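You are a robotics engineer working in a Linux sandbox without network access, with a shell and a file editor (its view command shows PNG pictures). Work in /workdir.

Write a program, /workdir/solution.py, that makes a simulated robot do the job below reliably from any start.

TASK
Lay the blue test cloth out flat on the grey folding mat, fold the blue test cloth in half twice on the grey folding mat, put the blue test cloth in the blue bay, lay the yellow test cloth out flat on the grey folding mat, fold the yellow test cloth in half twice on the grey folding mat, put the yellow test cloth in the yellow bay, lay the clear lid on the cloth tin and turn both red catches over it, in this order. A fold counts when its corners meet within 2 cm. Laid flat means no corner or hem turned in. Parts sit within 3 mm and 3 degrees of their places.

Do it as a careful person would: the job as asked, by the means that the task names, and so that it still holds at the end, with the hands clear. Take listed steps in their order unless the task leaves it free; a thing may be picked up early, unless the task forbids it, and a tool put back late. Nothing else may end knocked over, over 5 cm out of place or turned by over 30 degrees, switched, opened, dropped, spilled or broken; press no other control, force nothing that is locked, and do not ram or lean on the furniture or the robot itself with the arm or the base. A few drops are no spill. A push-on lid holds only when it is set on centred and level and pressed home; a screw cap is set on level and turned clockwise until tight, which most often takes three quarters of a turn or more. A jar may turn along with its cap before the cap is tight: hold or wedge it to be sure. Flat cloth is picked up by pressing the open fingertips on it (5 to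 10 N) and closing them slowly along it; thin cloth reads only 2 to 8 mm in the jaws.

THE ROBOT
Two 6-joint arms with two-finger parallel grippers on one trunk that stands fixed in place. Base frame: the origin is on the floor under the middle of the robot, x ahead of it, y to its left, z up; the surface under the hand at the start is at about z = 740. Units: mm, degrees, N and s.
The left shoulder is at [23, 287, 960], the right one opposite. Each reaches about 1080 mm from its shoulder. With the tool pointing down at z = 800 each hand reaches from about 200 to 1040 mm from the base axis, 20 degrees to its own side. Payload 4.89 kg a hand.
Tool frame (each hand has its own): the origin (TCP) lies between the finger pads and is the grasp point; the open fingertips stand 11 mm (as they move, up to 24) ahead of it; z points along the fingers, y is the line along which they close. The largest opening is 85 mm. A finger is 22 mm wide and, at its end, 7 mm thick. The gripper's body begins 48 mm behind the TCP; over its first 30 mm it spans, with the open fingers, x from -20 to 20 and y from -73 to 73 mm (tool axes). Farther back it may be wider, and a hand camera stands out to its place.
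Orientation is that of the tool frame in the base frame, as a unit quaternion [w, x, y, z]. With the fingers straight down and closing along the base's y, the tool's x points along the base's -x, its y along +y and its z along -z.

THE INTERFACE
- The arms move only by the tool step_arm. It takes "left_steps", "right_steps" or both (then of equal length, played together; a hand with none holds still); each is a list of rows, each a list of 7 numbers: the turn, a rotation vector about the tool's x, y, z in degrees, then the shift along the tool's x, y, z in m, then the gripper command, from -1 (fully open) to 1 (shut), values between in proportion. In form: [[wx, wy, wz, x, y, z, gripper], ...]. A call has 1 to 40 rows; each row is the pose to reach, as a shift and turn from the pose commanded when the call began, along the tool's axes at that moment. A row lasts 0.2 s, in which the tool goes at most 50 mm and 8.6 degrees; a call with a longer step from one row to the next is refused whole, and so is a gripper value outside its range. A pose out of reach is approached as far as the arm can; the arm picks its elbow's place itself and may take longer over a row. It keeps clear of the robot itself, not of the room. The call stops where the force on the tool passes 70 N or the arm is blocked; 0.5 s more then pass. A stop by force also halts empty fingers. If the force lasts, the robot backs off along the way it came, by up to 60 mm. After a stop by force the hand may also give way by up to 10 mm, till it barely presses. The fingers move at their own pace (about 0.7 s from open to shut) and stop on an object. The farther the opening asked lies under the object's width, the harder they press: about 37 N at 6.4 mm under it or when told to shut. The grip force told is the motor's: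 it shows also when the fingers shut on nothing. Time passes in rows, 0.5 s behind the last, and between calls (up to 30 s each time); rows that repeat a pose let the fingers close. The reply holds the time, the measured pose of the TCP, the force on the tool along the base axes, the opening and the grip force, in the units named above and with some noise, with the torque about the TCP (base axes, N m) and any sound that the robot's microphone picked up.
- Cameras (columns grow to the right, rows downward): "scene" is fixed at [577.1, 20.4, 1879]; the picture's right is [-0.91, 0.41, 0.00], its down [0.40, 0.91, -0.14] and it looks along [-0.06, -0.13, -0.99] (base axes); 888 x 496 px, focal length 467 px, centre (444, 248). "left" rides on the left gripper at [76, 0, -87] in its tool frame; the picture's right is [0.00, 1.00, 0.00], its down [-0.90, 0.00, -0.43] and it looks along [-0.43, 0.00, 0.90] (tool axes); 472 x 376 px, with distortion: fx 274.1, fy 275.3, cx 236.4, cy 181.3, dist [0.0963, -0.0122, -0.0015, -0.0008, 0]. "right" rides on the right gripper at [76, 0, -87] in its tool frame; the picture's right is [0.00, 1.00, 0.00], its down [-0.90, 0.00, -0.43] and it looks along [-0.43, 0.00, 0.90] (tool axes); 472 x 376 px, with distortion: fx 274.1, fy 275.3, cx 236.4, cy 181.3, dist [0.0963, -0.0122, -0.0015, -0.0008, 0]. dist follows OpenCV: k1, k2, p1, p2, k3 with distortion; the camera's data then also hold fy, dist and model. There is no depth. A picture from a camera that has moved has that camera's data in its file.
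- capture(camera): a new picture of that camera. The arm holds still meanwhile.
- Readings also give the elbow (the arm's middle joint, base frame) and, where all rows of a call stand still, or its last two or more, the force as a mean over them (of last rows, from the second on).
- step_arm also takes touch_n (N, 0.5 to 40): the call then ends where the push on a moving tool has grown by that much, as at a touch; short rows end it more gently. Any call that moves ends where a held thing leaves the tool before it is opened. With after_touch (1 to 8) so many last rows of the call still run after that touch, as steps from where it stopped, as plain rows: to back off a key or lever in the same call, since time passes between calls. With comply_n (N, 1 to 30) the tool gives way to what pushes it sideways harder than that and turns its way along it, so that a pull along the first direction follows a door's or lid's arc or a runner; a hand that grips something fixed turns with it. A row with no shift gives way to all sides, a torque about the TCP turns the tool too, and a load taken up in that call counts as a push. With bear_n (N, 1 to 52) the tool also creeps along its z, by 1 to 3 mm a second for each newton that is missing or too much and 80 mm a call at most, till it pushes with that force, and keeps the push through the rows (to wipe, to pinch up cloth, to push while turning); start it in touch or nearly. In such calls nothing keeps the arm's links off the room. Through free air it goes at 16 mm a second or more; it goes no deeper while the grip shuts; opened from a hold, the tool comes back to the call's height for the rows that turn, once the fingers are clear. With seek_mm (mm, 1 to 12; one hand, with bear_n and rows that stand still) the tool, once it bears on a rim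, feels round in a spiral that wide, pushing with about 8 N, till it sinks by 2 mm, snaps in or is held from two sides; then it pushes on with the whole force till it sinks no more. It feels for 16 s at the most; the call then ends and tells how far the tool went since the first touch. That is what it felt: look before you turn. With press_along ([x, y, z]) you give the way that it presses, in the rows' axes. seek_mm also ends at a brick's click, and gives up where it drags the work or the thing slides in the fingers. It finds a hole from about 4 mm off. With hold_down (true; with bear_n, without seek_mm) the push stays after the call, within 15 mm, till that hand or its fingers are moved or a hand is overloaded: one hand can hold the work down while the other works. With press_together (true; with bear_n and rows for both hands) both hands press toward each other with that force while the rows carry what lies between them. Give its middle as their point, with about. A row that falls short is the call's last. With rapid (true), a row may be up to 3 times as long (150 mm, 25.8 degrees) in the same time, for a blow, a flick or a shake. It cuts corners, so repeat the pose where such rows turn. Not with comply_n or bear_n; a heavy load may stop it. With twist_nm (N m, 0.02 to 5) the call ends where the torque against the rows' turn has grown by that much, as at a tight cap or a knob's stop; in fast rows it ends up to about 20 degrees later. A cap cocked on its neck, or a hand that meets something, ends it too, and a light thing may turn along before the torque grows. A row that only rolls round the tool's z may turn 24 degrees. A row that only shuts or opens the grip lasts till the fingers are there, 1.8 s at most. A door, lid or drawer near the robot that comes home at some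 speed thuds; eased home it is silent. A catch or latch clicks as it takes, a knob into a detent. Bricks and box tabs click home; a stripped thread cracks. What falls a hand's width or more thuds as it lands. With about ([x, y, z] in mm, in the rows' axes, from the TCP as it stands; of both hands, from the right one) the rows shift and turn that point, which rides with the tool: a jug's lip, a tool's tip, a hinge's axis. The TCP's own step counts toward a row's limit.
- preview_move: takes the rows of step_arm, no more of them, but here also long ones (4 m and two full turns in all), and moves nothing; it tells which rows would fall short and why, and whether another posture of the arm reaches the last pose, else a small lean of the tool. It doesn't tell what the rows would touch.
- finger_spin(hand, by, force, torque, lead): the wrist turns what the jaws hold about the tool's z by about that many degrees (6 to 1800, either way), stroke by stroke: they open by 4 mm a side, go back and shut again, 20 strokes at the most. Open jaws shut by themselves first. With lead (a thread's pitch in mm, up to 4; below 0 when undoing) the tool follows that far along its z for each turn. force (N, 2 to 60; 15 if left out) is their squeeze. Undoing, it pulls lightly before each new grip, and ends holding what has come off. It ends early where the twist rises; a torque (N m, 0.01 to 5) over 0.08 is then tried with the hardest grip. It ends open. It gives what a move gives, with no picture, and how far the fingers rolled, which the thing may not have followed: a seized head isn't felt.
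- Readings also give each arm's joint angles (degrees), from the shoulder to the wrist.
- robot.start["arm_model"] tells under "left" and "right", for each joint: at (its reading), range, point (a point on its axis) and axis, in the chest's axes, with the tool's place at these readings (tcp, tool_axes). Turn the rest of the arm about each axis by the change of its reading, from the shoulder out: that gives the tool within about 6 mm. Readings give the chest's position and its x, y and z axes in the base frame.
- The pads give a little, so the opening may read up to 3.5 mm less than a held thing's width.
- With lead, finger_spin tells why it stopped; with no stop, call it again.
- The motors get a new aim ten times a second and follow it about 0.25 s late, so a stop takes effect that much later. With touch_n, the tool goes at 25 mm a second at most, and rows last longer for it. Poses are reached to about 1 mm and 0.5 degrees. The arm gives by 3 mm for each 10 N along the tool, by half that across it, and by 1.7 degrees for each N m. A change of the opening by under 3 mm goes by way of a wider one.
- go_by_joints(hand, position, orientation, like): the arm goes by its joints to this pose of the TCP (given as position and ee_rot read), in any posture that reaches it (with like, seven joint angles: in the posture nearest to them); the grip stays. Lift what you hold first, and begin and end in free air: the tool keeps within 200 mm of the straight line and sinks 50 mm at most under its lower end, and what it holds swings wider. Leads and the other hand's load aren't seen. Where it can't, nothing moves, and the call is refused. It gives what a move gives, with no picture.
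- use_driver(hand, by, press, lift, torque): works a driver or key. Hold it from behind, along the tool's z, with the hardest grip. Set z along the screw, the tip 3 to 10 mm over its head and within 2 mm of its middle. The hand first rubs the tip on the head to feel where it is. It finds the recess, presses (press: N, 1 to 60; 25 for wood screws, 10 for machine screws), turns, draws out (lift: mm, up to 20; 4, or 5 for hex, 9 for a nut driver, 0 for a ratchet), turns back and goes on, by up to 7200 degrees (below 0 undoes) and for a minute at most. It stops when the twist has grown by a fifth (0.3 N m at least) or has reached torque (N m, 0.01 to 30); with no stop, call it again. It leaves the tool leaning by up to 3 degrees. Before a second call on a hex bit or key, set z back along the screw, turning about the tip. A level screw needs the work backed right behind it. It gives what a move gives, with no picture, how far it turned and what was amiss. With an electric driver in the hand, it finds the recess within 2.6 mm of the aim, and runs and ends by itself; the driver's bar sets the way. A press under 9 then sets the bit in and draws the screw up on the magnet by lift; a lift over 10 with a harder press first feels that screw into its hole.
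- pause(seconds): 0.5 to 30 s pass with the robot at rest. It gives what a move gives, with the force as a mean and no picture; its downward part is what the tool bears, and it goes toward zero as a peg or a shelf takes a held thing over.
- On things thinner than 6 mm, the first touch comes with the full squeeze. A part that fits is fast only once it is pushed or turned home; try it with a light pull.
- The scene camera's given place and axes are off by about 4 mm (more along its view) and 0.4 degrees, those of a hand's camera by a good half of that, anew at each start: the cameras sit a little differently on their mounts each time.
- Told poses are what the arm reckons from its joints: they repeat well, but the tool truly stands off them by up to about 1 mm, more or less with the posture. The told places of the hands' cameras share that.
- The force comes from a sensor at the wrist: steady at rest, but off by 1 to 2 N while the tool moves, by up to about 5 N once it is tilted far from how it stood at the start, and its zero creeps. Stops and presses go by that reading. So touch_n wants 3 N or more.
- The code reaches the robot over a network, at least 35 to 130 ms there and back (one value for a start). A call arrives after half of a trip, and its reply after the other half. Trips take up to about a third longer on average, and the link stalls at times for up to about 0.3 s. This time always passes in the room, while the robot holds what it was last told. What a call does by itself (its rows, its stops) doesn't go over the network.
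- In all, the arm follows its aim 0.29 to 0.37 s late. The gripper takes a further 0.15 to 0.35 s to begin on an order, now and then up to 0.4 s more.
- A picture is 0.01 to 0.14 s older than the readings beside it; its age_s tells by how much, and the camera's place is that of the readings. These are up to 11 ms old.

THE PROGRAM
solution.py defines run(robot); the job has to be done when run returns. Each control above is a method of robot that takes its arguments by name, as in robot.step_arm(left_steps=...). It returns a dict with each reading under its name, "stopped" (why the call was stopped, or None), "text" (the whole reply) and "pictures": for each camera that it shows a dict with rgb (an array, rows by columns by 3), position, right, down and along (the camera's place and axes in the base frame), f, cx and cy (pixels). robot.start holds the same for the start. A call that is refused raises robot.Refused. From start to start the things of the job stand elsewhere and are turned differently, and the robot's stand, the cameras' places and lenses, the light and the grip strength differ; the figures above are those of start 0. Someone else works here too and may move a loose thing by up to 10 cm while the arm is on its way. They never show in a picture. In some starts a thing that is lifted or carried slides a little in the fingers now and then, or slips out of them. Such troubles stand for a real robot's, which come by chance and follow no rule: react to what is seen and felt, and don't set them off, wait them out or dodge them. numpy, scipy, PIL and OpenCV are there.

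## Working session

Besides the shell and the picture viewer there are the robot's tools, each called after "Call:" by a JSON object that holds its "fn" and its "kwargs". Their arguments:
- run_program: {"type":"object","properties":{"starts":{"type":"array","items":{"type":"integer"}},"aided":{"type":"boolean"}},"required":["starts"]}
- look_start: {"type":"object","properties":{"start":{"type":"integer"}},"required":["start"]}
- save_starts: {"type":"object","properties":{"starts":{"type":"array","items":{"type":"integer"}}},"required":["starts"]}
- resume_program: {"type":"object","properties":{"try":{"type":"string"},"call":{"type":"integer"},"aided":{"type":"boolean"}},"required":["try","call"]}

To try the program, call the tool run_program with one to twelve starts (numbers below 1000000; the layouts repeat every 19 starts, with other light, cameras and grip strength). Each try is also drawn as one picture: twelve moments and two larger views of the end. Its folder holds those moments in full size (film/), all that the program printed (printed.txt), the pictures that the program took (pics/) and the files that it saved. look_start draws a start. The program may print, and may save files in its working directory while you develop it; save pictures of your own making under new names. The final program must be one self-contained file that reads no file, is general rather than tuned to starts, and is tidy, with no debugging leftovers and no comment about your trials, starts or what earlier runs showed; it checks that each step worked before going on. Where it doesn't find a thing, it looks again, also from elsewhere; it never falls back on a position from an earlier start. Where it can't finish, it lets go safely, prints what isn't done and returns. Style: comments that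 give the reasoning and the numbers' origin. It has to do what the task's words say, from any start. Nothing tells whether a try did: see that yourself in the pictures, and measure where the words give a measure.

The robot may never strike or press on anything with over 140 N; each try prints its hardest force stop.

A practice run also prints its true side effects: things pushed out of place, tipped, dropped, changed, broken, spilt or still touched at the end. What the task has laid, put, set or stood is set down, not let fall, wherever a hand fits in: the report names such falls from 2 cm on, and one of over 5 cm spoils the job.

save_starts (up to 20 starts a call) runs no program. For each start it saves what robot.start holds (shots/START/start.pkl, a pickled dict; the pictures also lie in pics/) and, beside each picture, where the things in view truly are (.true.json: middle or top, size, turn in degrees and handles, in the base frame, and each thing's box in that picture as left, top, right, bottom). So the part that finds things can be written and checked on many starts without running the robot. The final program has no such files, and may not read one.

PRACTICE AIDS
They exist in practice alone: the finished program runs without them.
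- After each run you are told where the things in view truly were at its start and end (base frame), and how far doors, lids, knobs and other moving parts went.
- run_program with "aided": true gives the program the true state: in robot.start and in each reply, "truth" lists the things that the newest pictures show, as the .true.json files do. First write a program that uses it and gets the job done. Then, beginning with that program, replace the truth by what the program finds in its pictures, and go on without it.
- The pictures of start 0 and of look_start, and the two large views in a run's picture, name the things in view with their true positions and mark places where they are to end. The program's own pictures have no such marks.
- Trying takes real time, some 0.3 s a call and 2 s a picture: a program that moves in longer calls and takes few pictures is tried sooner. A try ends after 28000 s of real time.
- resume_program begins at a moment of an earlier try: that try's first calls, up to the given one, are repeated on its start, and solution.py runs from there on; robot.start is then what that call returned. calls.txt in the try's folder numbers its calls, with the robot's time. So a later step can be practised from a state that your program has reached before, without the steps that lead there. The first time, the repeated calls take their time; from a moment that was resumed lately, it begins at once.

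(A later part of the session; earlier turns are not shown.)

```bash
cd /workdir; python3 -c "
import json
for i in range(19):
    t=json.load(open(f'shots/{i}/pics/000_scene.true.json'))
    print(i)
    for o in (t if isinstance(t,list) else t.get('things',t)):
        print('  ',o)
" | head -150
```

```text
0
   {'name': 'blue test cloth', 'centre': [859.0, 57.0, 754.0], 'corners': [[976.0, 97.0, 756.0], [819.0, 130.0, 745.0], [733.0, 14.0, 741.0], [923.0, -62.0, 755.0]], 'top_z': 786.0, 'own_corners': [[763.0, 61.0, 741.0], [733.0, 14.0, 741.0], [908.0, -65.0, 764.0], [946.0, 132.0, 745.0]], 'lies_open': 0.4, 'box': [289, 339, 386, 424]}
   {'name': 'grey folding mat', 'top': [545.0, -82.0, 742.0], 'size': [476.0, 366.0], 'yaw': -90.0}
   {'name': 'blue bay', 'top': [500.0, -442.0, 744.0], 'size': [174.0, 174.0], 'yaw': -90.0}
   {'name': 'yellow test cloth', 'centre': [867.0, -191.0, 761.0], 'corners': [[967.0, -228.0, 741.0], [828.0, -100.0, 755.0], [794.0, -163.0, 741.0], [908.0, -307.0, 741.0]], 'top_z': 801.0, 'own_corners': [[837.0, -119.0, 756.0], [829.0, -224.0, 741.0], [920.0, -296.0, 741.0], [948.0, -167.0, 741.0]], 'lies_open': 0.27, 'box': [253, 246, 336, 312]}
   {'name': 'yellow bay', 'top': [680.0, -442.0, 744.0], 'size': [174.0, 174.0], 'yaw': -90.0}
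   {'name': 'clear tin lid', 'centre': [659.0, 292.0, 757.0], 'size': [184.0, 358.0, 34.0], 'yaw': 89.0, 'tilt': 0, 'foot_top_z': [740.0, 774.0], 'box': [373, 393, 546, 496]}
   {'name': 'front turn catch', 'centre': [398.0, -438.0, 800.0], 'handles': [[398.0, -442.0, 804.0]], 'moves': 'turns', 'axis': [0.0, 0.0, -1.0], 'pivot': [398.0, -442.0, 792.0], 'now': -0.0, 'shut_open': [0.0, 90.0], 'box': [432, 105, 442, 123]}
   {'name': 'cloth tin', 'centre': [590.0, -442.0, 765.0], 'size': [184.0, 402.0, 51.0], 'yaw': -90.0, 'tilt': 0, 'foot_top_z': [740.0, 791.0], 'box': [282, 83, 446, 210]}
   {'name': 'back turn catch', 'centre': [782.0, -438.0, 800.0], 'handles': [[782.0, -442.0, 804.0]], 'moves': 'turns', 'axis': [0.0, 0.0, 1.0], 'pivot': [782.0, -442.0, 792.0], 'now': 0.0, 'shut_open': [0.0, 90.0], 'box': [284, 166, 296, 184]}
1
   {'name': 'blue test cloth', 'centre': [909.0, 57.0, 754.0], 'corners': [[1026.0, 97.0, 756.0], [869.0, 130.0, 745.0], [783.0, 14.0, 741.0], [973.0, -62.0, 755.0]], 'top_z': 786.0, 'own_corners': [[813.0, 61.0, 741.0], [783.0, 14.0, 741.0], [958.0, -65.0, 764.0], [996.0, 132.0, 745.0]], 'lies_open': 0.4, 'box': [264, 135, 353, 242]}
   {'name': 'grey folding mat', 'top': [595.0, -82.0, 742.0], 'size': [476.0, 366.0], 'yaw': -90.0}
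   {'name': 'blue bay', 'top': [550.0, -442.0, 744.0], 'size': [174.0, 174.0], 'yaw': -90.0}
   {'name': 'yellow test cloth', 'centre': [966.0, -205.0, 757.0], 'corners': [[1068.0, -213.0, 745.0], [907.0, -122.0, 747.0], [885.0, -204.0, 741.0], [1030.0, -317.0, 743.0]], 'top_z': 795.0, 'own_corners': [[936.0, -159.0, 740.0], [907.0, -245.0, 762.0], [1050.0, -291.0, 741.0], [1028.0, -160.0, 741.0]], 'lies_open': 0.27, 'box': [383, 83, 454, 174]}
   {'name': 'yellow bay', 'top': [730.0, -442.0, 744.0], 'size': [174.0, 174.0], 'yaw': -90.0}
   {'name': 'clear tin lid', 'centre': [609.0, 211.0, 759.0], 'size': [184.0, 358.0, 34.0], 'yaw': -13.0, 'tilt': 0, 'foot_top_z': [740.0, 777.0], 'box': [190, 296, 358, 383]}
   {'name': 'cloth tin', 'centre': [640.0, -442.0, 765.0], 'size': [184.0, 402.0, 51.0], 'yaw': -90.0, 'tilt': 0, 'foot_top_z': [740.0, 791.0], 'box': [494, 154, 626, 339]}
   {'name': 'back turn catch', 'centre': [832.0, -438.0, 800.0], 'handles': [[832.0, -442.0, 804.0]], 'moves': 'turns', 'axis': [0.0, 0.0, 1.0], 'pivot': [832.0, -442.0, 792.0], 'now': 0.0, 'shut_open': [0.0, 90.0], 'box': [523, 155, 542, 166]}
   {'name': 'front turn catch', 'centre': [448.0, -438.0, 800.0], 'handles': [[448.0, -442.0, 804.0]], 'moves': 'turns', 'axis': [0.0, 0.0, -1.0], 'pivot': [448.0, -442.0, 792.0], 'now': -0.0, 'shut_open': [0.0, 90.0], 'box': [574, 329, 594, 339]}
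2
   {'name': 'blue test cloth', 'centre': [853.0, -5.0, 757.0], 'corners': [[982.0, 28.0, 745.0], [810.0, 53.0, 753.0], [751.0, -40.0, 752.0], [885.0, -102.0, 741.0]], 'top_z': 792.0, 'own_corners': [[763.0, 23.0, 741.0], [775.0, -55.0, 741.0], [885.0, -102.0, 741.0], [982.0, 28.0, 745.0]], 'lies_open': 0.34, 'box': [213, 252, 325, 332]}
   {'name': 'grey folding mat', 'top': [495.0, -132.0, 742.0], 'size': [476.0, 366.0], 'yaw': -90.0}
   {'name': 'blue bay', 'top': [450.0, -492.0, 744.0], 'size': [174.0, 174.0], 'yaw': -90.0}
   {'name': 'yellow test cloth', 'centre': [783.0, -250.0, 758.0], 'corners': [[872.0, -305.0, 754.0], [777.0, -165.0, 760.0], [716.0, -281.0, 741.0], [806.0, -375.0, 756.0]], 'top_z': 796.0, 'own_corners': [[771.0, -199.0, 740.0], [716.0, -281.0, 741.0], [828.0, -365.0, 741.0], [863.0, -224.0, 741.0]], 'lies_open': 0.28, 'box': [300, 141, 371, 237]}
   {'name': 'yellow bay', 'top': [630.0, -492.0, 744.0], 'size': [174.0, 174.0], 'yaw': -90.0}
   {'name': 'clear tin lid', 'centre': [539.0, 127.0, 759.0], 'size': [184.0, 358.0, 34.0], 'yaw': 171.0, 'tilt': 1, 'foot_top_z': [740.0, 778.0], 'box': [354, 302, 473, 449]}
   {'name': 'back turn catch', 'centre': [732.0, -488.0, 800.0], 'handles': [[732.0, -492.0, 804.0]], 'moves': 'turns', 'axis': [0.0, 0.0, 1.0], 'pivot': [732.0, -492.0, 792.0], 'now': 0.0, 'shut_open': [0.0, 90.0], 'box': [381, 84, 391, 105]}
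   {'name': 'cloth tin', 'centre': [540.0, -492.0, 765.0], 'size': [184.0, 402.0, 51.0], 'yaw': -90.0, 'tilt': 0, 'foot_top_z': [740.0, 791.0], 'box': [381, 57, 565, 182]}
   {'name': 'front turn catch', 'centre': [348.0, -488.0, 800.0], 'handles': [[348.0, -492.0, 804.0]], 'moves': 'turns', 'axis': [0.0, 0.0, -1.0], 'pivot': [348.0, -492.0, 792.0], 'now': -0.0, 'shut_open': [0.0, 90.0], 'box': [555, 128, 565, 149]}
3
   {'name': 'blue test cloth', 'centre': [908.0, 16.0, 755.0], 'corners': [[1033.0, 86.0, 747.0], [817.0, 43.0, 741.0], [817.0, -33.0, 748.0], [958.0, -73.0, 741.0]], 'top_z': 794.0, 'own_corners': [[817.0, 43.0, 741.0], [861.0, -47.0, 741.0], [941.0, -73.0, 741.0], [1033.0, 86.0, 747.0]], 'lies_open': 0.34, 'box': [336, 303, 420, 373]}
   {'name': 'grey folding mat', 'top': [595.0, -132.0, 742.0], 'size': [476.0, 366.0], 'yaw': -90.0}
   {'name': 'blue bay', 'top': [550.0, -492.0, 744.0], 'size': [174.0, 174.0], 'yaw': -90.0}
   {'name': 'yellow test cloth', 'centre': [892.0, -235.0, 755.0], 'corners': [[980.0, -287.0, 756.0], [876.0, -135.0, 750.0], [821.0, -193.0, 741.0], [883.0, -358.0, 751.0]], 'top_z': 788.0, 'own_corners': [[882.0, -181.0, 740.0], [814.0, -237.0, 752.0], [911.0, -353.0, 741.0], [977.0, -240.0, 741.0]], 'lies_open': 0.28, 'box': [345, 206, 407, 278]}
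   {'name': 'yellow bay', 'top': [730.0, -492.0, 744.0], 'size': [174.0, 174.0], 'yaw': -90.0}
   {'name': 'clear tin lid', 'centre': [714.0, 235.0, 757.0], 'size': [184.0, 358.0, 34.0], 'yaw': -88.0, 'tilt': 0, 'foot_top_z': [740.0, 774.0], 'box': [395, 357, 559, 473]}
   {'name': 'front turn catch', 'centre': [448.0, -488.0, 800.0], 'handles': [[448.0, -492.0, 804.0]], 'moves': 'turns', 'axis': [0.0, 0.0, -1.0], 'pivot': [448.0, -492.0, 792.0], 'now': -0.0, 'shut_open': [0.0, 90.0], 'box': [512, 131, 519, 146]}
   {'name': 'cloth tin', 'centre': [640.0, -492.0, 765.0], 'size': [184.0, 402.0, 51.0], 'yaw': -90.0, 'tilt': 0, 'foot_top_z': [740.0, 791.0], 'box': [384, 116, 518, 192]}
   {'name': 'back turn catch', 'centre': [832.0, -488.0, 800.0], 'handles': [[832.0, -492.0, 804.0]], 'moves': 'turns', 'axis': [0.0, 0.0, 1.0], 'pivot': [832.0, -492.0, 792.0], 'now': 0.0, 'shut_open': [0.0, 90.0], 'box': [385, 150, 390, 165]}
4
   {'name': 'blue test cloth', 'centre': [859.0, 57.0, 754.0], 'corners': [[976.0, 97.0, 756.0], [819.0, 130.0, 745.0], [733.0, 14.0, 741.0], [923.0, -62.0, 755.0]], 'top_z': 786.0, 'own_corners': [[763.0, 61.0, 741.0], [733.0, 14.0, 741.0], [908.0, -65.0, 764.0], [946.0, 132.0, 745.0]], 'lies_open': 0.4, 'box': [526, 275, 618, 384]}
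   {'name': 'grey folding mat', 'top': [545.0, -82.0, 742.0], 'size': [476.0, 366.0], 'yaw': -90.0}
   {'name': 'blue bay', 'top': [500.0, -442.0, 744.0], 'size': [174.0, 174.0], 'yaw': -90.0}
   {'name': 'yellow test cloth', 'centre': [808.0, -184.0, 759.0], 'corners': [[882.0, -133.0, 741.0], [759.0, -110.0, 746.0], [749.0, -231.0, 741.0], [849.0, -301.0, 741.0]], 'top_z': 801.0, 'own_corners': [[796.0, -154.0, 741.0], [749.0, -231.0, 741.0], [862.0, -292.0, 741.0], [882.0, -133.0, 741.0]], 'lies_open': 0.27, 'box': [408, 307, 490, 390]}
   {'name': 'yellow bay', 'top': [680.0, -442.0, 744.0], 'size': [174.0, 174.0], 'yaw': -90.0}
   {'name': 'clear tin lid', 'centre': [628.0, 296.0, 757.0], 'size': [184.0, 358.0, 34.0], 'yaw': 103.0, 'tilt': 0, 'foot_top_z': [740.0, 774.0], 'box': [582, 111, 709, 279]}
   {'name': 'front turn catch', 'centre': [398.0, -438.0, 800.0], 'handles': [[398.0, -442.0, 804.0]], 'moves': 'turns', 'axis': [0.0, 0.0, -1.0], 'pivot': [398.0, -442.0, 792.0], 'now': -0.0, 'shut_open': [0.0, 90.0], 'box': [271, 193, 292, 203]}
   {'name': 'cloth tin', 'centre': [590.0, -442.0, 765.0], 'size': [184.0, 402.0, 51.0], 'yaw': -90.0, 'tilt': 0, 'foot_top_z': [740.0, 791.0], 'box': [240, 191, 375, 380]}
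   {'name': 'back turn catch', 'centre': [782.0, -438.0, 800.0], 'handles': [[782.0, -442.0, 804.0]], 'moves': 'turns', 'axis': [0.0, 0.0, 1.0], 'pivot': [782.0, -442.0, 792.0], 'now': 0.0, 'shut_open': [0.0, 90.0], 'box': [325, 361, 345, 373]}
5
   {'name': 'blue test cloth', 'centre': [875.0, 34.0, 754.0], 'corners': [[994.0, 109.0, 748.0], [821.0, 94.0, 745.0], [761.0, -4.0, 752.0], [936.0, -93.0, 746.0]], 'top_z': 790.0, 'own_corners': [[784.0, 32.0, 741.0], [775.0, -30.0, 741.0], [936.0, -93.0, 746.0], [994.0, 109.0, 748.0]], 'lies_open': 0.4, 'box': [327, 289, 414, 361]}
   {'name': 'grey folding mat', 'top': [545.0, -82.0, 742.0], 'size': [476.0, 366.0], 'yaw': -90.0}
   {'name': 'blue bay', 'top': [500.0, -442.0, 744.0], 'size': [174.0, 174.0], 'yaw': -90.0}
   {'name': 'yellow test cloth', 'centre': [836.0, -211.0, 755.0], 'corners': [[931.0, -270.0, 760.0], [807.0, -117.0, 747.0], [757.0, -188.0, 745.0], [846.0, -340.0, 749.0]], 'top_z': 793.0, 'own_corners': [[810.0, -181.0, 741.0], [755.0, -236.0, 756.0], [874.0, -329.0, 741.0], [922.0, -182.0, 741.0]], 'lies_open': 0.32, 'box': [355, 206, 415, 280]}
   {'name': 'yellow bay', 'top': [680.0, -442.0, 744.0], 'size': [174.0, 174.0], 'yaw': -90.0}
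   {'name': 'clear tin lid', 'centre': [616.0, 320.0, 757.0], 'size': [184.0, 358.0, 34.0], 'yaw': -86.0, 'tilt': 0, 'foot_top_z': [740.0, 774.0], 'box': [397, 402, 536, 485]}
   {'name': 'back turn catch', 'centre': [782.0, -438.0, 800.0], 'handles': [[782.0, -442.0, 804.0]], 'moves': 'turns', 'axis': [0.0, 0.0, 1.0], 'pivot': [782.0, -442.0, 792.0], 'now': 0.0, 'shut_open': [0.0, 90.0], 'box': [403, 161, 407, 176]}
   {'name': 'cloth tin', 'centre': [590.0, -442.0, 765.0], 'size': [184.0, 402.0, 51.0], 'yaw': -90.0, 'tilt': 0, 'foot_top_z': [740.0, 791.0], 'box': [402, 138, 535, 203]}
   {'name': 'front turn catch', 'centre': [398.0, -438.0, 800.0], 'handles': [[398.0, -442.0, 804.0]], 'moves': 'turns', 'axis': [0.0, 0.0, -1.0], 'pivot': [398.0, -442.0, 792.0], 'now': -0.0, 'shut_open': [0.0, 90.0], 'box': [534, 161, 539, 176]}
6
   {'name': 'blue test cloth', 'centre': [909.0, 57.0, 754.0], 'corners': [[1026.0, 97.0, 756.0], [869.0, 130.0, 745.0], [783.0, 14.0, 741.0], [973.0, -62.0, 755.0]], 'top_z': 786.0, 'own_corners': [[813.0, 61.0, 741.0], [783.0, 14.0, 741.0], [958.0, -65.0, 764.0], [996.0, 132.0, 745.0]], 'lies_open': 0.4, 'box': [540, 193, 649, 279]}
   {'name': 'grey folding mat', 'top': [595.0, -82.0, 742.0], 'size': [476.0, 366.0], 'yaw': -90.0}
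   {'name': 'blue bay', 'top': [550.0, -442.0, 744.0], 'size': [174.0, 174.0], 'yaw': -90.0}
   {'name': 'yellow test cloth', 'centre': [979.0, -189.0, 755.0], 'corners': [[1083.0, -160.0, 741.0], [941.0, -99.0, 753.0], [900.0, -213.0, 747.0], [989.0, -329.0, 741.0]], 'top_z': 789.0, 'own_corners': [[943.0, -117.0, 746.0], [900.0, -213.0, 747.0], [989.0, -329.0, 741.0], [1083.0, -160.0, 741.0]], 'lies_open': 0.33, 'box': [556, 287, 639, 391]}
   {'name': 'yellow bay', 'top': [730.0, -442.0, 744.0], 'size': [174.0, 174.0], 'yaw': -90.0}
   {'name': 'clear tin lid', 'centre': [573.0, 175.0, 759.0], 'size': [184.0, 358.0, 34.0], 'yaw': -19.0, 'tilt': 1, 'foot_top_z': [740.0, 778.0], 'box': [412, 74, 554, 207]}
   {'name': 'front turn catch', 'centre': [448.0, -438.0, 800.0], 'handles': [[448.0, -442.0, 804.0]], 'moves': 'turns', 'axis': [0.0, 0.0, -1.0], 'pivot': [448.0, -442.0, 792.0], 'now': -0.0, 'shut_open': [0.0, 90.0], 'box': [323, 327, 336, 346]}
   {'name': 'cloth tin', 'centre': [640.0, -442.0, 765.0], 'size': [184.0, 402.0, 51.0], 'yaw': -90.0, 'tilt': 0, 'foot_top_z': [740.0, 791.0], 'box': [314, 304, 504, 454]}
7
   {'name': 'blue test cloth', 'centre': [849.0, 50.0, 756.0], 'corners': [[972.0, 54.0, 747.0], [826.0, 121.0, 754.0], [750.0, 34.0, 756.0], [875.0, -48.0, 741.0]], 'top_z': 789.0, 'own_corners': [[763.0, 72.0, 741.0], [780.0, 2.0, 741.0], [875.0, -48.0, 741.0], [972.0, 54.0, 747.0]], 'lies_open': 0.31, 'box': [278, 192, 342, 251]}
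   {'name': 'grey folding mat', 'top': [495.0, -82.0, 742.0], 'size': [476.0, 366.0], 'yaw': -90.0}
   {'name': 'blue bay', 'top': [450.0, -442.0, 744.0], 'size': [174.0, 174.0], 'yaw': -90.0}
   {'name': 'yellow test cloth', 'centre': [864.0, -249.0, 758.0], 'corners': [[961.0, -285.0, 741.0], [846.0, -150.0, 756.0], [786.0, -221.0, 741.0], [875.0, -381.0, 748.0]], 'top_z': 798.0, 'own_corners': [[855.0, -185.0, 740.0], [789.0, -264.0, 754.0], [903.0, -365.0, 741.0], [942.0, -220.0, 741.0]], 'lies_open': 0.3, 'box': [354, 116, 406, 182]}
   {'name': 'yellow bay', 'top': [630.0, -442.0, 744.0], 'size': [174.0, 174.0], 'yaw': -90.0}
   {'name': 'clear tin lid', 'centre': [509.0, 184.0, 759.0], 'size': [184.0, 358.0, 34.0], 'yaw': -165.0, 'tilt': 1, 'foot_top_z': [740.0, 778.0], 'box': [288, 270, 418, 428]}
   {'name': 'back turn catch', 'centre': [732.0, -438.0, 800.0], 'handles': [[732.0, -442.0, 804.0]], 'moves': 'turns', 'axis': [0.0, 0.0, 1.0], 'pivot': [732.0, -442.0, 792.0], 'now': 0.0, 'shut_open': [0.0, 90.0], 'box': [447, 123, 459, 136]}
   {'name': 'cloth tin', 'centre': [540.0, -442.0, 765.0], 'size': [184.0, 402.0, 51.0], 'yaw': -90.0, 'tilt': 0, 'foot_top_z': [740.0, 791.0], 'box': [436, 114, 575, 238]}
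   {'name': 'front turn catch', 'centre': [348.0, -438.0, 800.0], 'handles': [[348.0, -442.0, 804.0]], 'moves': 'turns', 'axis': [0.0, 0.0, -1.0], 'pivot': [348.0, -442.0, 792.0], 'now': -0.0, 'shut_open': [0.0, 90.0], 'box': [551, 206, 564, 220]}
8
   {'name': 'blue test cloth', 'centre': [822.0, 58.0, 754.0], 'corners': [[962.0, 76.0, 746.0], [798.0, 136.0, 748.0], [722.0, 10.0, 745.0], [808.0, -43.0, 741.0]], 'top_z': 786.0, 'own_corners': [[733.0, 81.0, 741.0], [737.0, 16.0, 741.0], [808.0, -43.0, 741.0], [962.0, 76.0, 746.0]], 'lies_open': 0.37, 'box': [502, 299, 563, 374]}
   {'name': 'grey folding mat', 'top': [445.0, -82.0, 742.0], 'size': [476.0, 366.0], 'yaw': -90.0}
   {'name': 'blue bay', 'top': [400.0, -442.0, 744.0], 'size': [174.0, 174.0], 'yaw': -90.0}
   {'name': 'yellow test cloth', 'centre': [778.0, -223.0, 755.0], 'corners': [[899.0, -208.0, 741.0], [737.0, -127.0, 746.0], [705.0, -252.0, 755.0], [811.0, -344.0, 741.0]], 'top_z': 791.0, 'own_corners': [[753.0, -172.0, 741.0], [705.0, -252.0, 755.0], [823.0, -334.0, 741.0], [899.0, -208.0, 741.0]], 'lies_open': 0.33, 'box': [408, 329, 467, 399]}
   {'name': 'yellow bay', 'top': [580.0, -442.0, 744.0], 'size': [174.0, 174.0], 'yaw': -90.0}
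   {'name': 'clear tin lid', 'centre': [424.0, 197.0, 759.0], 'size': [184.0, 358.0, 34.0], 'yaw': 175.0, 'tilt': 1, 'foot_top_z': [740.0, 777.0], 'box': [451, 160, 581, 238]}
   {'name': 'back turn catch', 'centre': [682.0, -438.0, 800.0], 'handles': [[682.0, -442.0, 804.0]], 'moves': 'turns', 'axis': [0.0, 0.0, 1.0], 'pivot': [682.0, -442.0, 792.0], 'now': 0.0, 'shut_open': [0.0, 90.0], 'box': [351, 361, 367, 372]}
   {'name': 'cloth tin', 'centre': [490.0, -442.0, 765.0], 'size': [184.0, 402.0, 51.0], 'yaw': -90.0, 'tilt': 0, 'foot_top_z': [740.0, 791.0], 'box': [277, 234, 388, 378]}
   {'name': 'front turn catch', 'centre': [298.0, -438.0, 800.0], 'handles': [[298.0, -442.0, 804.0]], 'moves': 'turns', 'axis': [0.0, 0.0, -1.0], 'pivot': [298.0, -442.0, 792.0], 'now': -0.0, 'shut_open': [0.0, 90.0], 'box': [293, 238, 309, 248]}
9
   {'name': 'blue test cloth', 'centre': [772.0, -14.0, 756.0], 'corners': [[906.0, 26.0, 747.0], [729.0, 50.0, 753.0], [666.0, -35.0, 751.0], [792.0, -111.0, 741.0]], 'top_z': 789.0, 'own_corners': [[679.0, 9.0, 741.0], [704.0, -57.0, 741.0], [792.0, -111.0, 741.0], [906.0, 26.0, 747.0]], 'lies_open': 0.38, 'box': [425, 83, 489, 168]}
   {'name': 'grey folding mat', 'top': [445.0, -132.0, 742.0], 'size': [476.0, 366.0], 'yaw': -90.0}
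   {'name': 'blue bay', 'top': [400.0, -492.0, 744.0], 'size': [174.0, 174.0], 'yaw': -90.0}
   {'name': 'yellow test cloth', 'centre': [795.0, -276.0, 756.0], 'corners': [[894.0, -321.0, 751.0], [771.0, -177.0, 752.0], [716.0, -240.0, 747.0], [791.0, -405.0, 745.0]], 'top_z': 791.0, 'own_corners': [[775.0, -221.0, 741.0], [724.0, -292.0, 762.0], [822.0, -392.0, 743.0], [876.0, -258.0, 741.0]], 'lies_open': 0.3, 'box': [509, 136, 593, 187]}
   {'name': 'yellow bay', 'top': [580.0, -492.0, 744.0], 'size': [174.0, 174.0], 'yaw': -90.0}
   {'name': 'clear tin lid', 'centre': [555.0, 242.0, 757.0], 'size': [184.0, 358.0, 34.0], 'yaw': -89.0, 'tilt': 0, 'foot_top_z': [740.0, 774.0], 'box': [269, 92, 375, 235]}
   {'name': 'back turn catch', 'centre': [682.0, -488.0, 800.0], 'handles': [[682.0, -492.0, 804.0]], 'moves': 'turns', 'axis': [0.0, 0.0, 1.0], 'pivot': [682.0, -492.0, 792.0], 'now': 0.0, 'shut_open': [0.0, 90.0], 'box': [601, 225, 620, 236]}
   {'name': 'cloth tin', 'centre': [490.0, -492.0, 765.0], 'size': [184.0, 402.0, 51.0], 'yaw': -90.0, 'tilt': 0, 'foot_top_z': [740.0, 791.0], 'box': [514, 221, 644, 388]}
   {'name': 'front turn catch', 'centre': [298.0, -488.0, 800.0], 'handles': [[298.0, -492.0, 804.0]], 'moves': 'turns', 'axis': [0.0, 0.0, -1.0], 'pivot': [298.0, -492.0, 792.0], 'now': -0.0, 'shut_open': [0.0, 90.0], 'box': [540, 369, 558, 380]}
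10
   {'name': 'blue test cloth', 'centre': [809.0, 7.0, 754.0], 'corners': [[926.0, 47.0, 756.0], [769.0, 79.0, 745.0], [683.0, -36.0, 741.0], [873.0, -113.0, 755.0]], 'top_z': 786.0, 'own_corners': [[713.0, 11.0, 741.0], [683.0, -36.0, 741.0], [858.0, -115.0, 764.0], [896.0, 82.0, 745.0]], 'lies_open': 0.4, 'box': [331, 143, 401, 232]}
   {'name': 'grey folding mat', 'top': [495.0, -132.0, 742.0], 'size': [476.0, 366.0], 'yaw': -90.0}
   {'name': 'blue bay', 'top': [450.0, -492.0, 744.0], 'size': [174.0, 174.0], 'yaw': -90.0}
   {'name': 'yellow test cloth', 'centre': [851.0, -303.0, 755.0], 'corners': [[946.0, -343.0, 748.0], [809.0, -213.0, 744.0], [778.0, -290.0, 741.0], [877.0, -430.0, 741.0]], 'top_z': 792.0, 'own_corners': [[837.0, -253.0, 740.0], [784.0, -328.0, 752.0], [892.0, -421.0, 741.0], [931.0, -278.0, 741.0]], 'lies_open': 0.28, 'box': [435, 144, 512, 201]}
   {'name': 'yellow bay', 'top': [630.0, -492.0, 744.0], 'size': [174.0, 174.0], 'yaw': -90.0}
   {'name': 'clear tin lid', 'centre': [507.0, 126.0, 759.0], 'size': [184.0, 358.0, 34.0], 'yaw': -166.0, 'tilt': 1, 'foot_top_z': [740.0, 778.0], 'box': [237, 248, 378, 341]}
   {'name': 'cloth tin', 'centre': [540.0, -492.0, 765.0], 'size': [184.0, 402.0, 51.0], 'yaw': -90.0, 'tilt': 0, 'foot_top_z': [740.0, 791.0], 'box': [501, 217, 573, 366]}
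   {'name': 'back turn catch', 'centre': [732.0, -488.0, 800.0], 'handles': [[732.0, -492.0, 804.0]], 'moves': 'turns', 'axis': [0.0, 0.0, 1.0], 'pivot': [732.0, -492.0, 792.0], 'now': 0.0, 'shut_open': [0.0, 90.0], 'box': [528, 212, 545, 217]}
   {'name': 'front turn catch', 'centre': [348.0, -488.0, 800.0], 'handles': [[348.0, -492.0, 804.0]], 'moves': 'turns', 'axis': [0.0, 0.0, -1.0], 'pivot': [348.0, -492.0, 792.0], 'now': -0.0, 'shut_open': [0.0, 90.0], 'box': [529, 359, 546, 365]}
11
   {'name': 'blue test cloth', 'centre': [909.0, 57.0, 754.0], 'corners': [[1026.0, 97.0, 756.0], [869.0, 129.0, 745.0], [783.0, 14.0, 741.0], [973.0, -63.0, 755.0]], 'top_z': 786.0, 'own_corners': [[813.0, 61.0, 741.0], [783.0, 14.0, 741.0], [958.0, -65.0, 764.0], [996.0, 132.0, 745.0]], 'lies_open': 0.4, 'box': [331, 288, 430, 371]}
   {'name': 'grey folding mat', 'top': [595.0, -82.0, 742.0], 'size': [476.0, 366.0], 'yaw': -90.0}
   {'name': 'blue bay', 'top': [550.0, -442.0, 744.0], 'size': [174.0, 174.0], 'yaw': -90.0}
   {'name': 'yellow test cloth', 'centre': [959.0, -198.0, 755.0], 'corners': [[1041.0, -263.0, 753.0], [953.0, -103.0, 741.0], [893.0, -153.0, 741.0], [937.0, -324.0, 755.0]], 'top_z': 789.0, 'own_corners': [[952.0, -151.0, 741.0], [881.0, -191.0, 759.0], [962.0, -324.0, 741.0], [1038.0, -199.0, 741.0]], 'lies_open': 0.27, 'box': [309, 192, 374, 275]}
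   {'name': 'yellow bay', 'top': [730.0, -442.0, 744.0], 'size': [174.0, 174.0], 'yaw': -90.0}
   {'name': 'clear tin lid', 'centre': [708.0, 286.0, 757.0], 'size': [184.0, 358.0, 34.0], 'yaw': 98.0, 'tilt': 0, 'foot_top_z': [740.0, 774.0], 'box': [400, 346, 570, 476]}
   {'name': 'cloth tin', 'centre': [640.0, -442.0, 765.0], 'size': [184.0, 402.0, 51.0], 'yaw': -90.0, 'tilt': 0, 'foot_top_z': [740.0, 791.0], 'box': [370, 81, 521, 176]}
   {'name': 'front turn catch', 'centre': [448.0, -438.0, 800.0], 'handles': [[448.0, -442.0, 804.0]], 'moves': 'turns', 'axis': [0.0, 0.0, -1.0], 'pivot': [448.0, -442.0, 792.0], 'now': -0.0, 'shut_open': [0.0, 90.0], 'box': [514, 102, 522, 119]}
   {'name': 'back turn catch', 'centre': [832.0, -438.0, 800.0], 'handles': [[832.0, -442.0, 804.0]], 'moves': 'turns', 'axis': [0.0, 0.0, 1.0], 'pivot': [832.0, -442.0, 792.0], 'now': 0.0, 'shut_open': [0.0, 90.0], 'box': [371, 130, 378, 147]}
12
   {'name': 'blue test cloth', 'centre': [847.0, -9.0, 757.0], 'corners': [[931.0, -77.0, 746.0], [964.0, 81.0, 743.0], [774.0, 32.0, 754.0], [760.0, -91.0, 741.0]], 'top_z': 798.0, 'own_corners': [[756.0, -13.0, 741.0], [760.0, -91.0, 741.0], [868.0, -118.0, 743.0], [964.0, 81.0, 743.0]], 'lies_open': 0.4, 'box': [258, 328, 350, 425]}
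   {'name': 'grey folding mat', 'top': [495.0, -182.0, 742.0], 'size': [476.0, 366.0], 'yaw': -90.0}
   {'name': 'blue bay', 'top': [450.0, -542.0, 744.0], 'size': [174.0, 174.0], 'yaw': -90.0}
   {'name': 'yellow test cloth', 'centre': [796.0, -295.0, 756.0], 'corners': [[881.0, -344.0, 742.0], [781.0, -191.0, 751.0], [726.0, -253.0, 741.0], [805.0, -426.0, 741.0]], 'top_z': 794.0, 'own_corners': [[789.0, -234.0, 740.0], [718.0, -294.0, 756.0], [820.0, -417.0, 741.0], [882.0, -293.0, 741.0]], 'lies_open': 0.28, 'box': [270, 201, 340, 290]}
   {'name': 'yellow bay', 'top': [630.0, -542.0, 744.0], 'size': [174.0, 174.0], 'yaw': -90.0}
   {'name': 'clear tin lid', 'centre': [527.0, 79.0, 759.0], 'size': [184.0, 358.0, 34.0], 'yaw': 161.0, 'tilt': 1, 'foot_top_z': [740.0, 778.0], 'box': [407, 295, 497, 457]}
   {'name': 'front turn catch', 'centre': [348.0, -538.0, 800.0], 'handles': [[348.0, -542.0, 804.0]], 'moves': 'turns', 'axis': [0.0, 0.0, -1.0], 'pivot': [348.0, -542.0, 792.0], 'now': -0.0, 'shut_open': [0.0, 90.0], 'box': [455, 99, 464, 117]}
   {'name': 'cloth tin', 'centre': [540.0, -542.0, 765.0], 'size': [184.0, 402.0, 51.0], 'yaw': -90.0, 'tilt': 0, 'foot_top_z': [740.0, 791.0], 'box': [303, 86, 464, 185]}
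   {'name': 'back turn catch', 'centre': [732.0, -538.0, 800.0], 'handles': [[732.0, -542.0, 804.0]], 'moves': 'turns', 'axis': [0.0, 0.0, 1.0], 'pivot': [732.0, -542.0, 792.0], 'now': 0.0, 'shut_open': [0.0, 90.0], 'box': [302, 137, 312, 155]}
13
   {'name': 'blue test cloth', 'centre': [887.0, 69.0, 755.0], 'corners': [[1024.0, 121.0, 742.0], [845.0, 125.0, 752.0], [789.0, 18.0, 751.0], [928.0, -24.0, 741.0]], 'top_z': 791.0, 'own_corners': [[797.0, 79.0, 741.0], [808.0, -7.0, 741.0], [912.0, -24.0, 741.0], [1024.0, 121.0, 742.0]], 'lies_open': 0.36, 'box': [349, 389, 437, 496]}
   {'name': 'grey folding mat', 'top': [545.0, -82.0, 742.0], 'size': [476.0, 366.0], 'yaw': -90.0}
   {'name': 'blue bay', 'top': [500.0, -442.0, 744.0], 'size': [174.0, 174.0], 'yaw': -90.0}
   {'name': 'yellow test cloth', 'centre': [919.0, -206.0, 761.0], 'corners': [[1007.0, -284.0, 743.0], [994.0, -158.0, 741.0], [865.0, -134.0, 759.0], [957.0, -325.0, 741.0]], 'top_z': 818.0, 'own_corners': [[910.0, -151.0, 754.0], [866.0, -249.0, 741.0], [972.0, -317.0, 741.0], [994.0, -158.0, 741.0]], 'lies_open': 0.25, 'box': [254, 322, 347, 393]}
   {'name': 'yellow bay', 'top': [680.0, -442.0, 744.0], 'size': [174.0, 174.0], 'yaw': -90.0}
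   {'name': 'clear tin lid', 'centre': [562.0, 241.0, 758.0], 'size': [184.0, 358.0, 34.0], 'yaw': 90.0, 'tilt': 1, 'foot_top_z': [740.0, 776.0], 'box': [481, 325, 659, 496]}
   {'name': 'cloth tin', 'centre': [590.0, -442.0, 765.0], 'size': [184.0, 402.0, 51.0], 'yaw': -90.0, 'tilt': 0, 'foot_top_z': [740.0, 791.0], 'box': [273, 115, 441, 262]}
   {'name': 'front turn catch', 'centre': [398.0, -438.0, 800.0], 'handles': [[398.0, -442.0, 804.0]], 'moves': 'turns', 'axis': [0.0, 0.0, -1.0], 'pivot': [398.0, -442.0, 792.0], 'now': -0.0, 'shut_open': [0.0, 90.0], 'box': [415, 127, 429, 143]}
   {'name': 'back turn catch', 'centre': [782.0, -438.0, 800.0], 'handles': [[782.0, -442.0, 804.0]], 'moves': 'turns', 'axis': [0.0, 0.0, 1.0], 'pivot': [782.0, -442.0, 792.0], 'now': 0.0, 'shut_open': [0.0, 90.0], 'box': [285, 222, 300, 239]}
14
   {'name': 'blue test cloth', 'centre': [809.0, 57.0, 754.0], 'corners': [[926.0, 97.0, 756.0], [769.0, 129.0, 745.0], [683.0, 14.0, 741.0], [873.0, -63.0, 755.0]], 'top_z': 786.0, 'own_corners': [[713.0, 61.0, 741.0], [683.0, 14.0, 741.0], [858.0, -65.0, 764.0], [896.0, 132.0, 745.0]], 'lies_open': 0.4, 'box': [405, 339, 499, 456]}
   {'name': 'grey folding mat', 'top': [495.0, -82.0, 742.0], 'size': [476.0, 366.0], 'yaw': -90.0}
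   {'name': 'blue bay', 'top': [450.0, -442.0, 744.0], 'size': [174.0, 174.0], 'yaw': -90.0}
   {'name': 'yellow test cloth', 'centre': [839.0, -202.0, 754.0], 'corners': [[940.0, -264.0, 758.0], [801.0, -113.0, 754.0], [759.0, -190.0, 741.0], [861.0, -335.0, 741.0]], 'top_z': 789.0, 'own_corners': [[796.0, -133.0, 753.0], [770.0, -228.0, 748.0], [889.0, -316.0, 742.0], [905.0, -159.0, 741.0]], 'lies_open': 0.32, 'box': [300, 337, 399, 404]}
   {'name': 'yellow bay', 'top': [630.0, -442.0, 744.0], 'size': [174.0, 174.0], 'yaw': -90.0}
   {'name': 'clear tin lid', 'centre': [683.0, 293.0, 757.0], 'size': [184.0, 358.0, 34.0], 'yaw': 90.0, 'tilt': 0, 'foot_top_z': [740.0, 774.0], 'box': [517, 297, 632, 475]}
   {'name': 'back turn catch', 'centre': [732.0, -438.0, 800.0], 'handles': [[732.0, -442.0, 804.0]], 'moves': 'turns', 'axis': [0.0, 0.0, 1.0], 'pivot': [732.0, -442.0, 792.0], 'now': 0.0, 'shut_open': [0.0, 90.0], 'box': [269, 283, 288, 294]}
   {'name': 'cloth tin', 'centre': [540.0, -442.0, 765.0], 'size': [184.0, 402.0, 51.0], 'yaw': -90.0, 'tilt': 0, 'foot_top_z': [740.0, 791.0], 'box': [245, 147, 377, 301]}
   {'name': 'front turn catch', 'centre': [348.0, -438.0, 800.0], 'handles': [[348.0, -442.0, 804.0]], 'moves': 'turns', 'axis': [0.0, 0.0, -1.0], 'pivot': [348.0, -442.0, 792.0], 'now': -0.0, 'shut_open': [0.0, 90.0], 'box': [337, 146, 354, 157]}
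15
```

```bash
cd /workdir; mkdir -p dev/v; python3 -c "
import cv2,numpy as np,pickle,json
ims=[]
for i in range(19):
    s=pickle.load(open(f'shots/{i}/start.pkl','rb'))
    p=s['pictures']['scene']
    im=p['rgb'][:,:,::-1].copy()
    cv2.putText(im,str(i),(10,30),0,1,(0,0,255),2)
    ims.append(im)
    t={o['name']:o for o in json.load(open(f'shots/{i}/pics/000_scene.true.json'))['things']}
    l=t.get('clear tin lid',{})
    print(i,p['position'],p['along'],p['f'],s['left_position'],s['right_position'],t['grey folding mat']['top'],l.get('centre'),l.get('yaw'))
ims.append(ims[0]*0)
for k in range(4):
    sub=ims[k*6:k*6+6]
    while len(sub)<6: sub.append(ims[-1])
    cv2.imwrite(f'dev/v/scenes{k}.jpg',np.vstack([np.hstack(sub[j:j+2]) for j in (0,2,4)]))
"
```

```text
0 [ 577.1   20.4 1879. ] [-0.0566 -0.1279 -0.9902] 467.2 [540.2, 147.1, 1024.6] [514.5, -379.0, 996.3] [545.0, -82.0, 742.0] [659.0, 292.0, 757.0] 89.0
1 [ 614.2 -170.5 2240.3] [ 0.0653 -0.0183 -0.9977] 681.4 [617.4, 97.0, 1017.5] [669.4, -409.6, 1026.2] [595.0, -82.0, 742.0] [609.0, 211.0, 759.0] -13.0
2 [ 492.7  -64.3 1868.6] [ 0.03   -0.1154 -0.9929] 522.3 [552.9, 90.9, 1046.5] [631.7, -469.6, 1018.7] [495.0, -132.0, 742.0] [539.0, 127.0, 759.0] 171.0
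3 [ 787.6  238.6 1804.1] [-0.0652 -0.3828 -0.9215] 412.6 [559.1, 39.2, 1040.3] [588.6, -423.5, 1052.8] [595.0, -132.0, 742.0] [714.0, 235.0, 757.0] -88.0
4 [ 970.4 -270.6 2189.1] [-0.24    0.0849 -0.967 ] 681.4 [631.9, 70.5, 998.8] [437.4, -351.7, 1036.1] [545.0, -82.0, 742.0] [628.0, 296.0, 757.0] 103.0
5 [ 675.4   13.  1898.4] [-0.0022 -0.1897 -0.9818] 403.9 [553.1, 92.7, 1092.3] [649.0, -370.2, 1016.7] [545.0, -82.0, 742.0] [616.0, 320.0, 757.0] -86.0
6 [ 724.4 -439.7 1831.9] [-0.1106  0.2625 -0.9586] 472.2 [538.6, 155.1, 1024.5] [451.0, -333.2, 1052.5] [595.0, -82.0, 742.0] [573.0, 175.0, 759.0] -19.0
7 [ 286.1   86.9 1830.2] [ 0.204  -0.2218 -0.9535] 406.9 [577.7, 159.9, 1062.7] [581.0, -422.1, 1059.7] [495.0, -82.0, 742.0] [509.0, 184.0, 759.0] -165.0
8 [ 571.5 -121.1 1888.4] [-0.0835  0.0417 -0.9956] 383.8 [556.8, 60.4, 1020.0] [536.3, -389.1, 1088.7] [445.0, -82.0, 742.0] [424.0, 197.0, 759.0] 175.0
9 [ 320.6 -195.1 1858.6] [ 0.1389  0.0666 -0.9881] 435.8 [561.0, 6.8, 1048.4] [531.1, -479.6, 1085.0] [445.0, -132.0, 742.0] [555.0, 242.0, 757.0] -89.0
10 [ 470.7 -242.  1872. ] [ 0.1481  0.004  -0.989 ] 411.4 [551.9, 98.4, 1010.5] [557.6, -474.5, 982.9] [495.0, -132.0, 742.0] [507.0, 126.0, 759.0] -166.0
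11 [ 803.2  285.4 2186.6] [-0.0622 -0.2792 -0.9582] 586.1 [538.9, 153.9, 1043.9] [629.6, -375.2, 1052.4] [595.0, -82.0, 742.0] [708.0, 286.0, 757.0] 98.0
12 [ 519.5  -27.1 1872.6] [-0.0415 -0.1578 -0.9866] 463.2 [558.4, 42.7, 1023.1] [443.8, -438.1, 1032.6] [495.0, -182.0, 742.0] [527.0, 79.0, 759.0] 161.0
13 [ 823.7  113.8 1839.2] [-0.2374 -0.274  -0.932 ] 501.8 [548.8, 116.5, 1091.3] [589.8, -416.5, 1075.8] [545.0, -82.0, 742.0] [562.0, 241.0, 758.0] 90.0
14 [ 806.3    2.3 1850.9] [-0.2732 -0.1039 -0.9563] 456.7 [546.2, 126.6, 1055.8] [599.2, -344.2, 1006.6] [495.0, -82.0, 742.0] [683.0, 293.0, 757.0] 90.0
15 [ 442.3 -403.1 1806.2] [ 0.2158  0.2318 -0.9485] 487.8 [625.8, 185.6, 1064.0] [432.7, -356.0, 1045.7] [545.0, -82.0, 742.0] [650.0, 274.0, 757.0] -84.0
16 [ 624.5  -42.9 1885.3] [-0.0814 -0.1499 -0.9853] 459.0 [550.5, 106.1, 1014.3] [427.3, -362.4, 998.2] [445.0, -82.0, 742.0] [545.0, 304.0, 757.0] -93.0
17 [ 965.1  -87.9 1828.6] [-0.3484 -0.0158 -0.9372] 496.1 [547.9, 117.8, 1082.9] [500.4, -388.9, 1062.7] [545.0, -82.0, 742.0] [507.0, 201.0, 759.0] 179.0
18 [ 453.3  282.3 2187.8] [ 0.0553 -0.2398 -0.9692] 577.8 [553.6, 86.6, 1075.2] [532.1, -401.7, 1067.8] [545.0, -82.0, 742.0] [670.0, 304.0, 757.0] -94.0
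```

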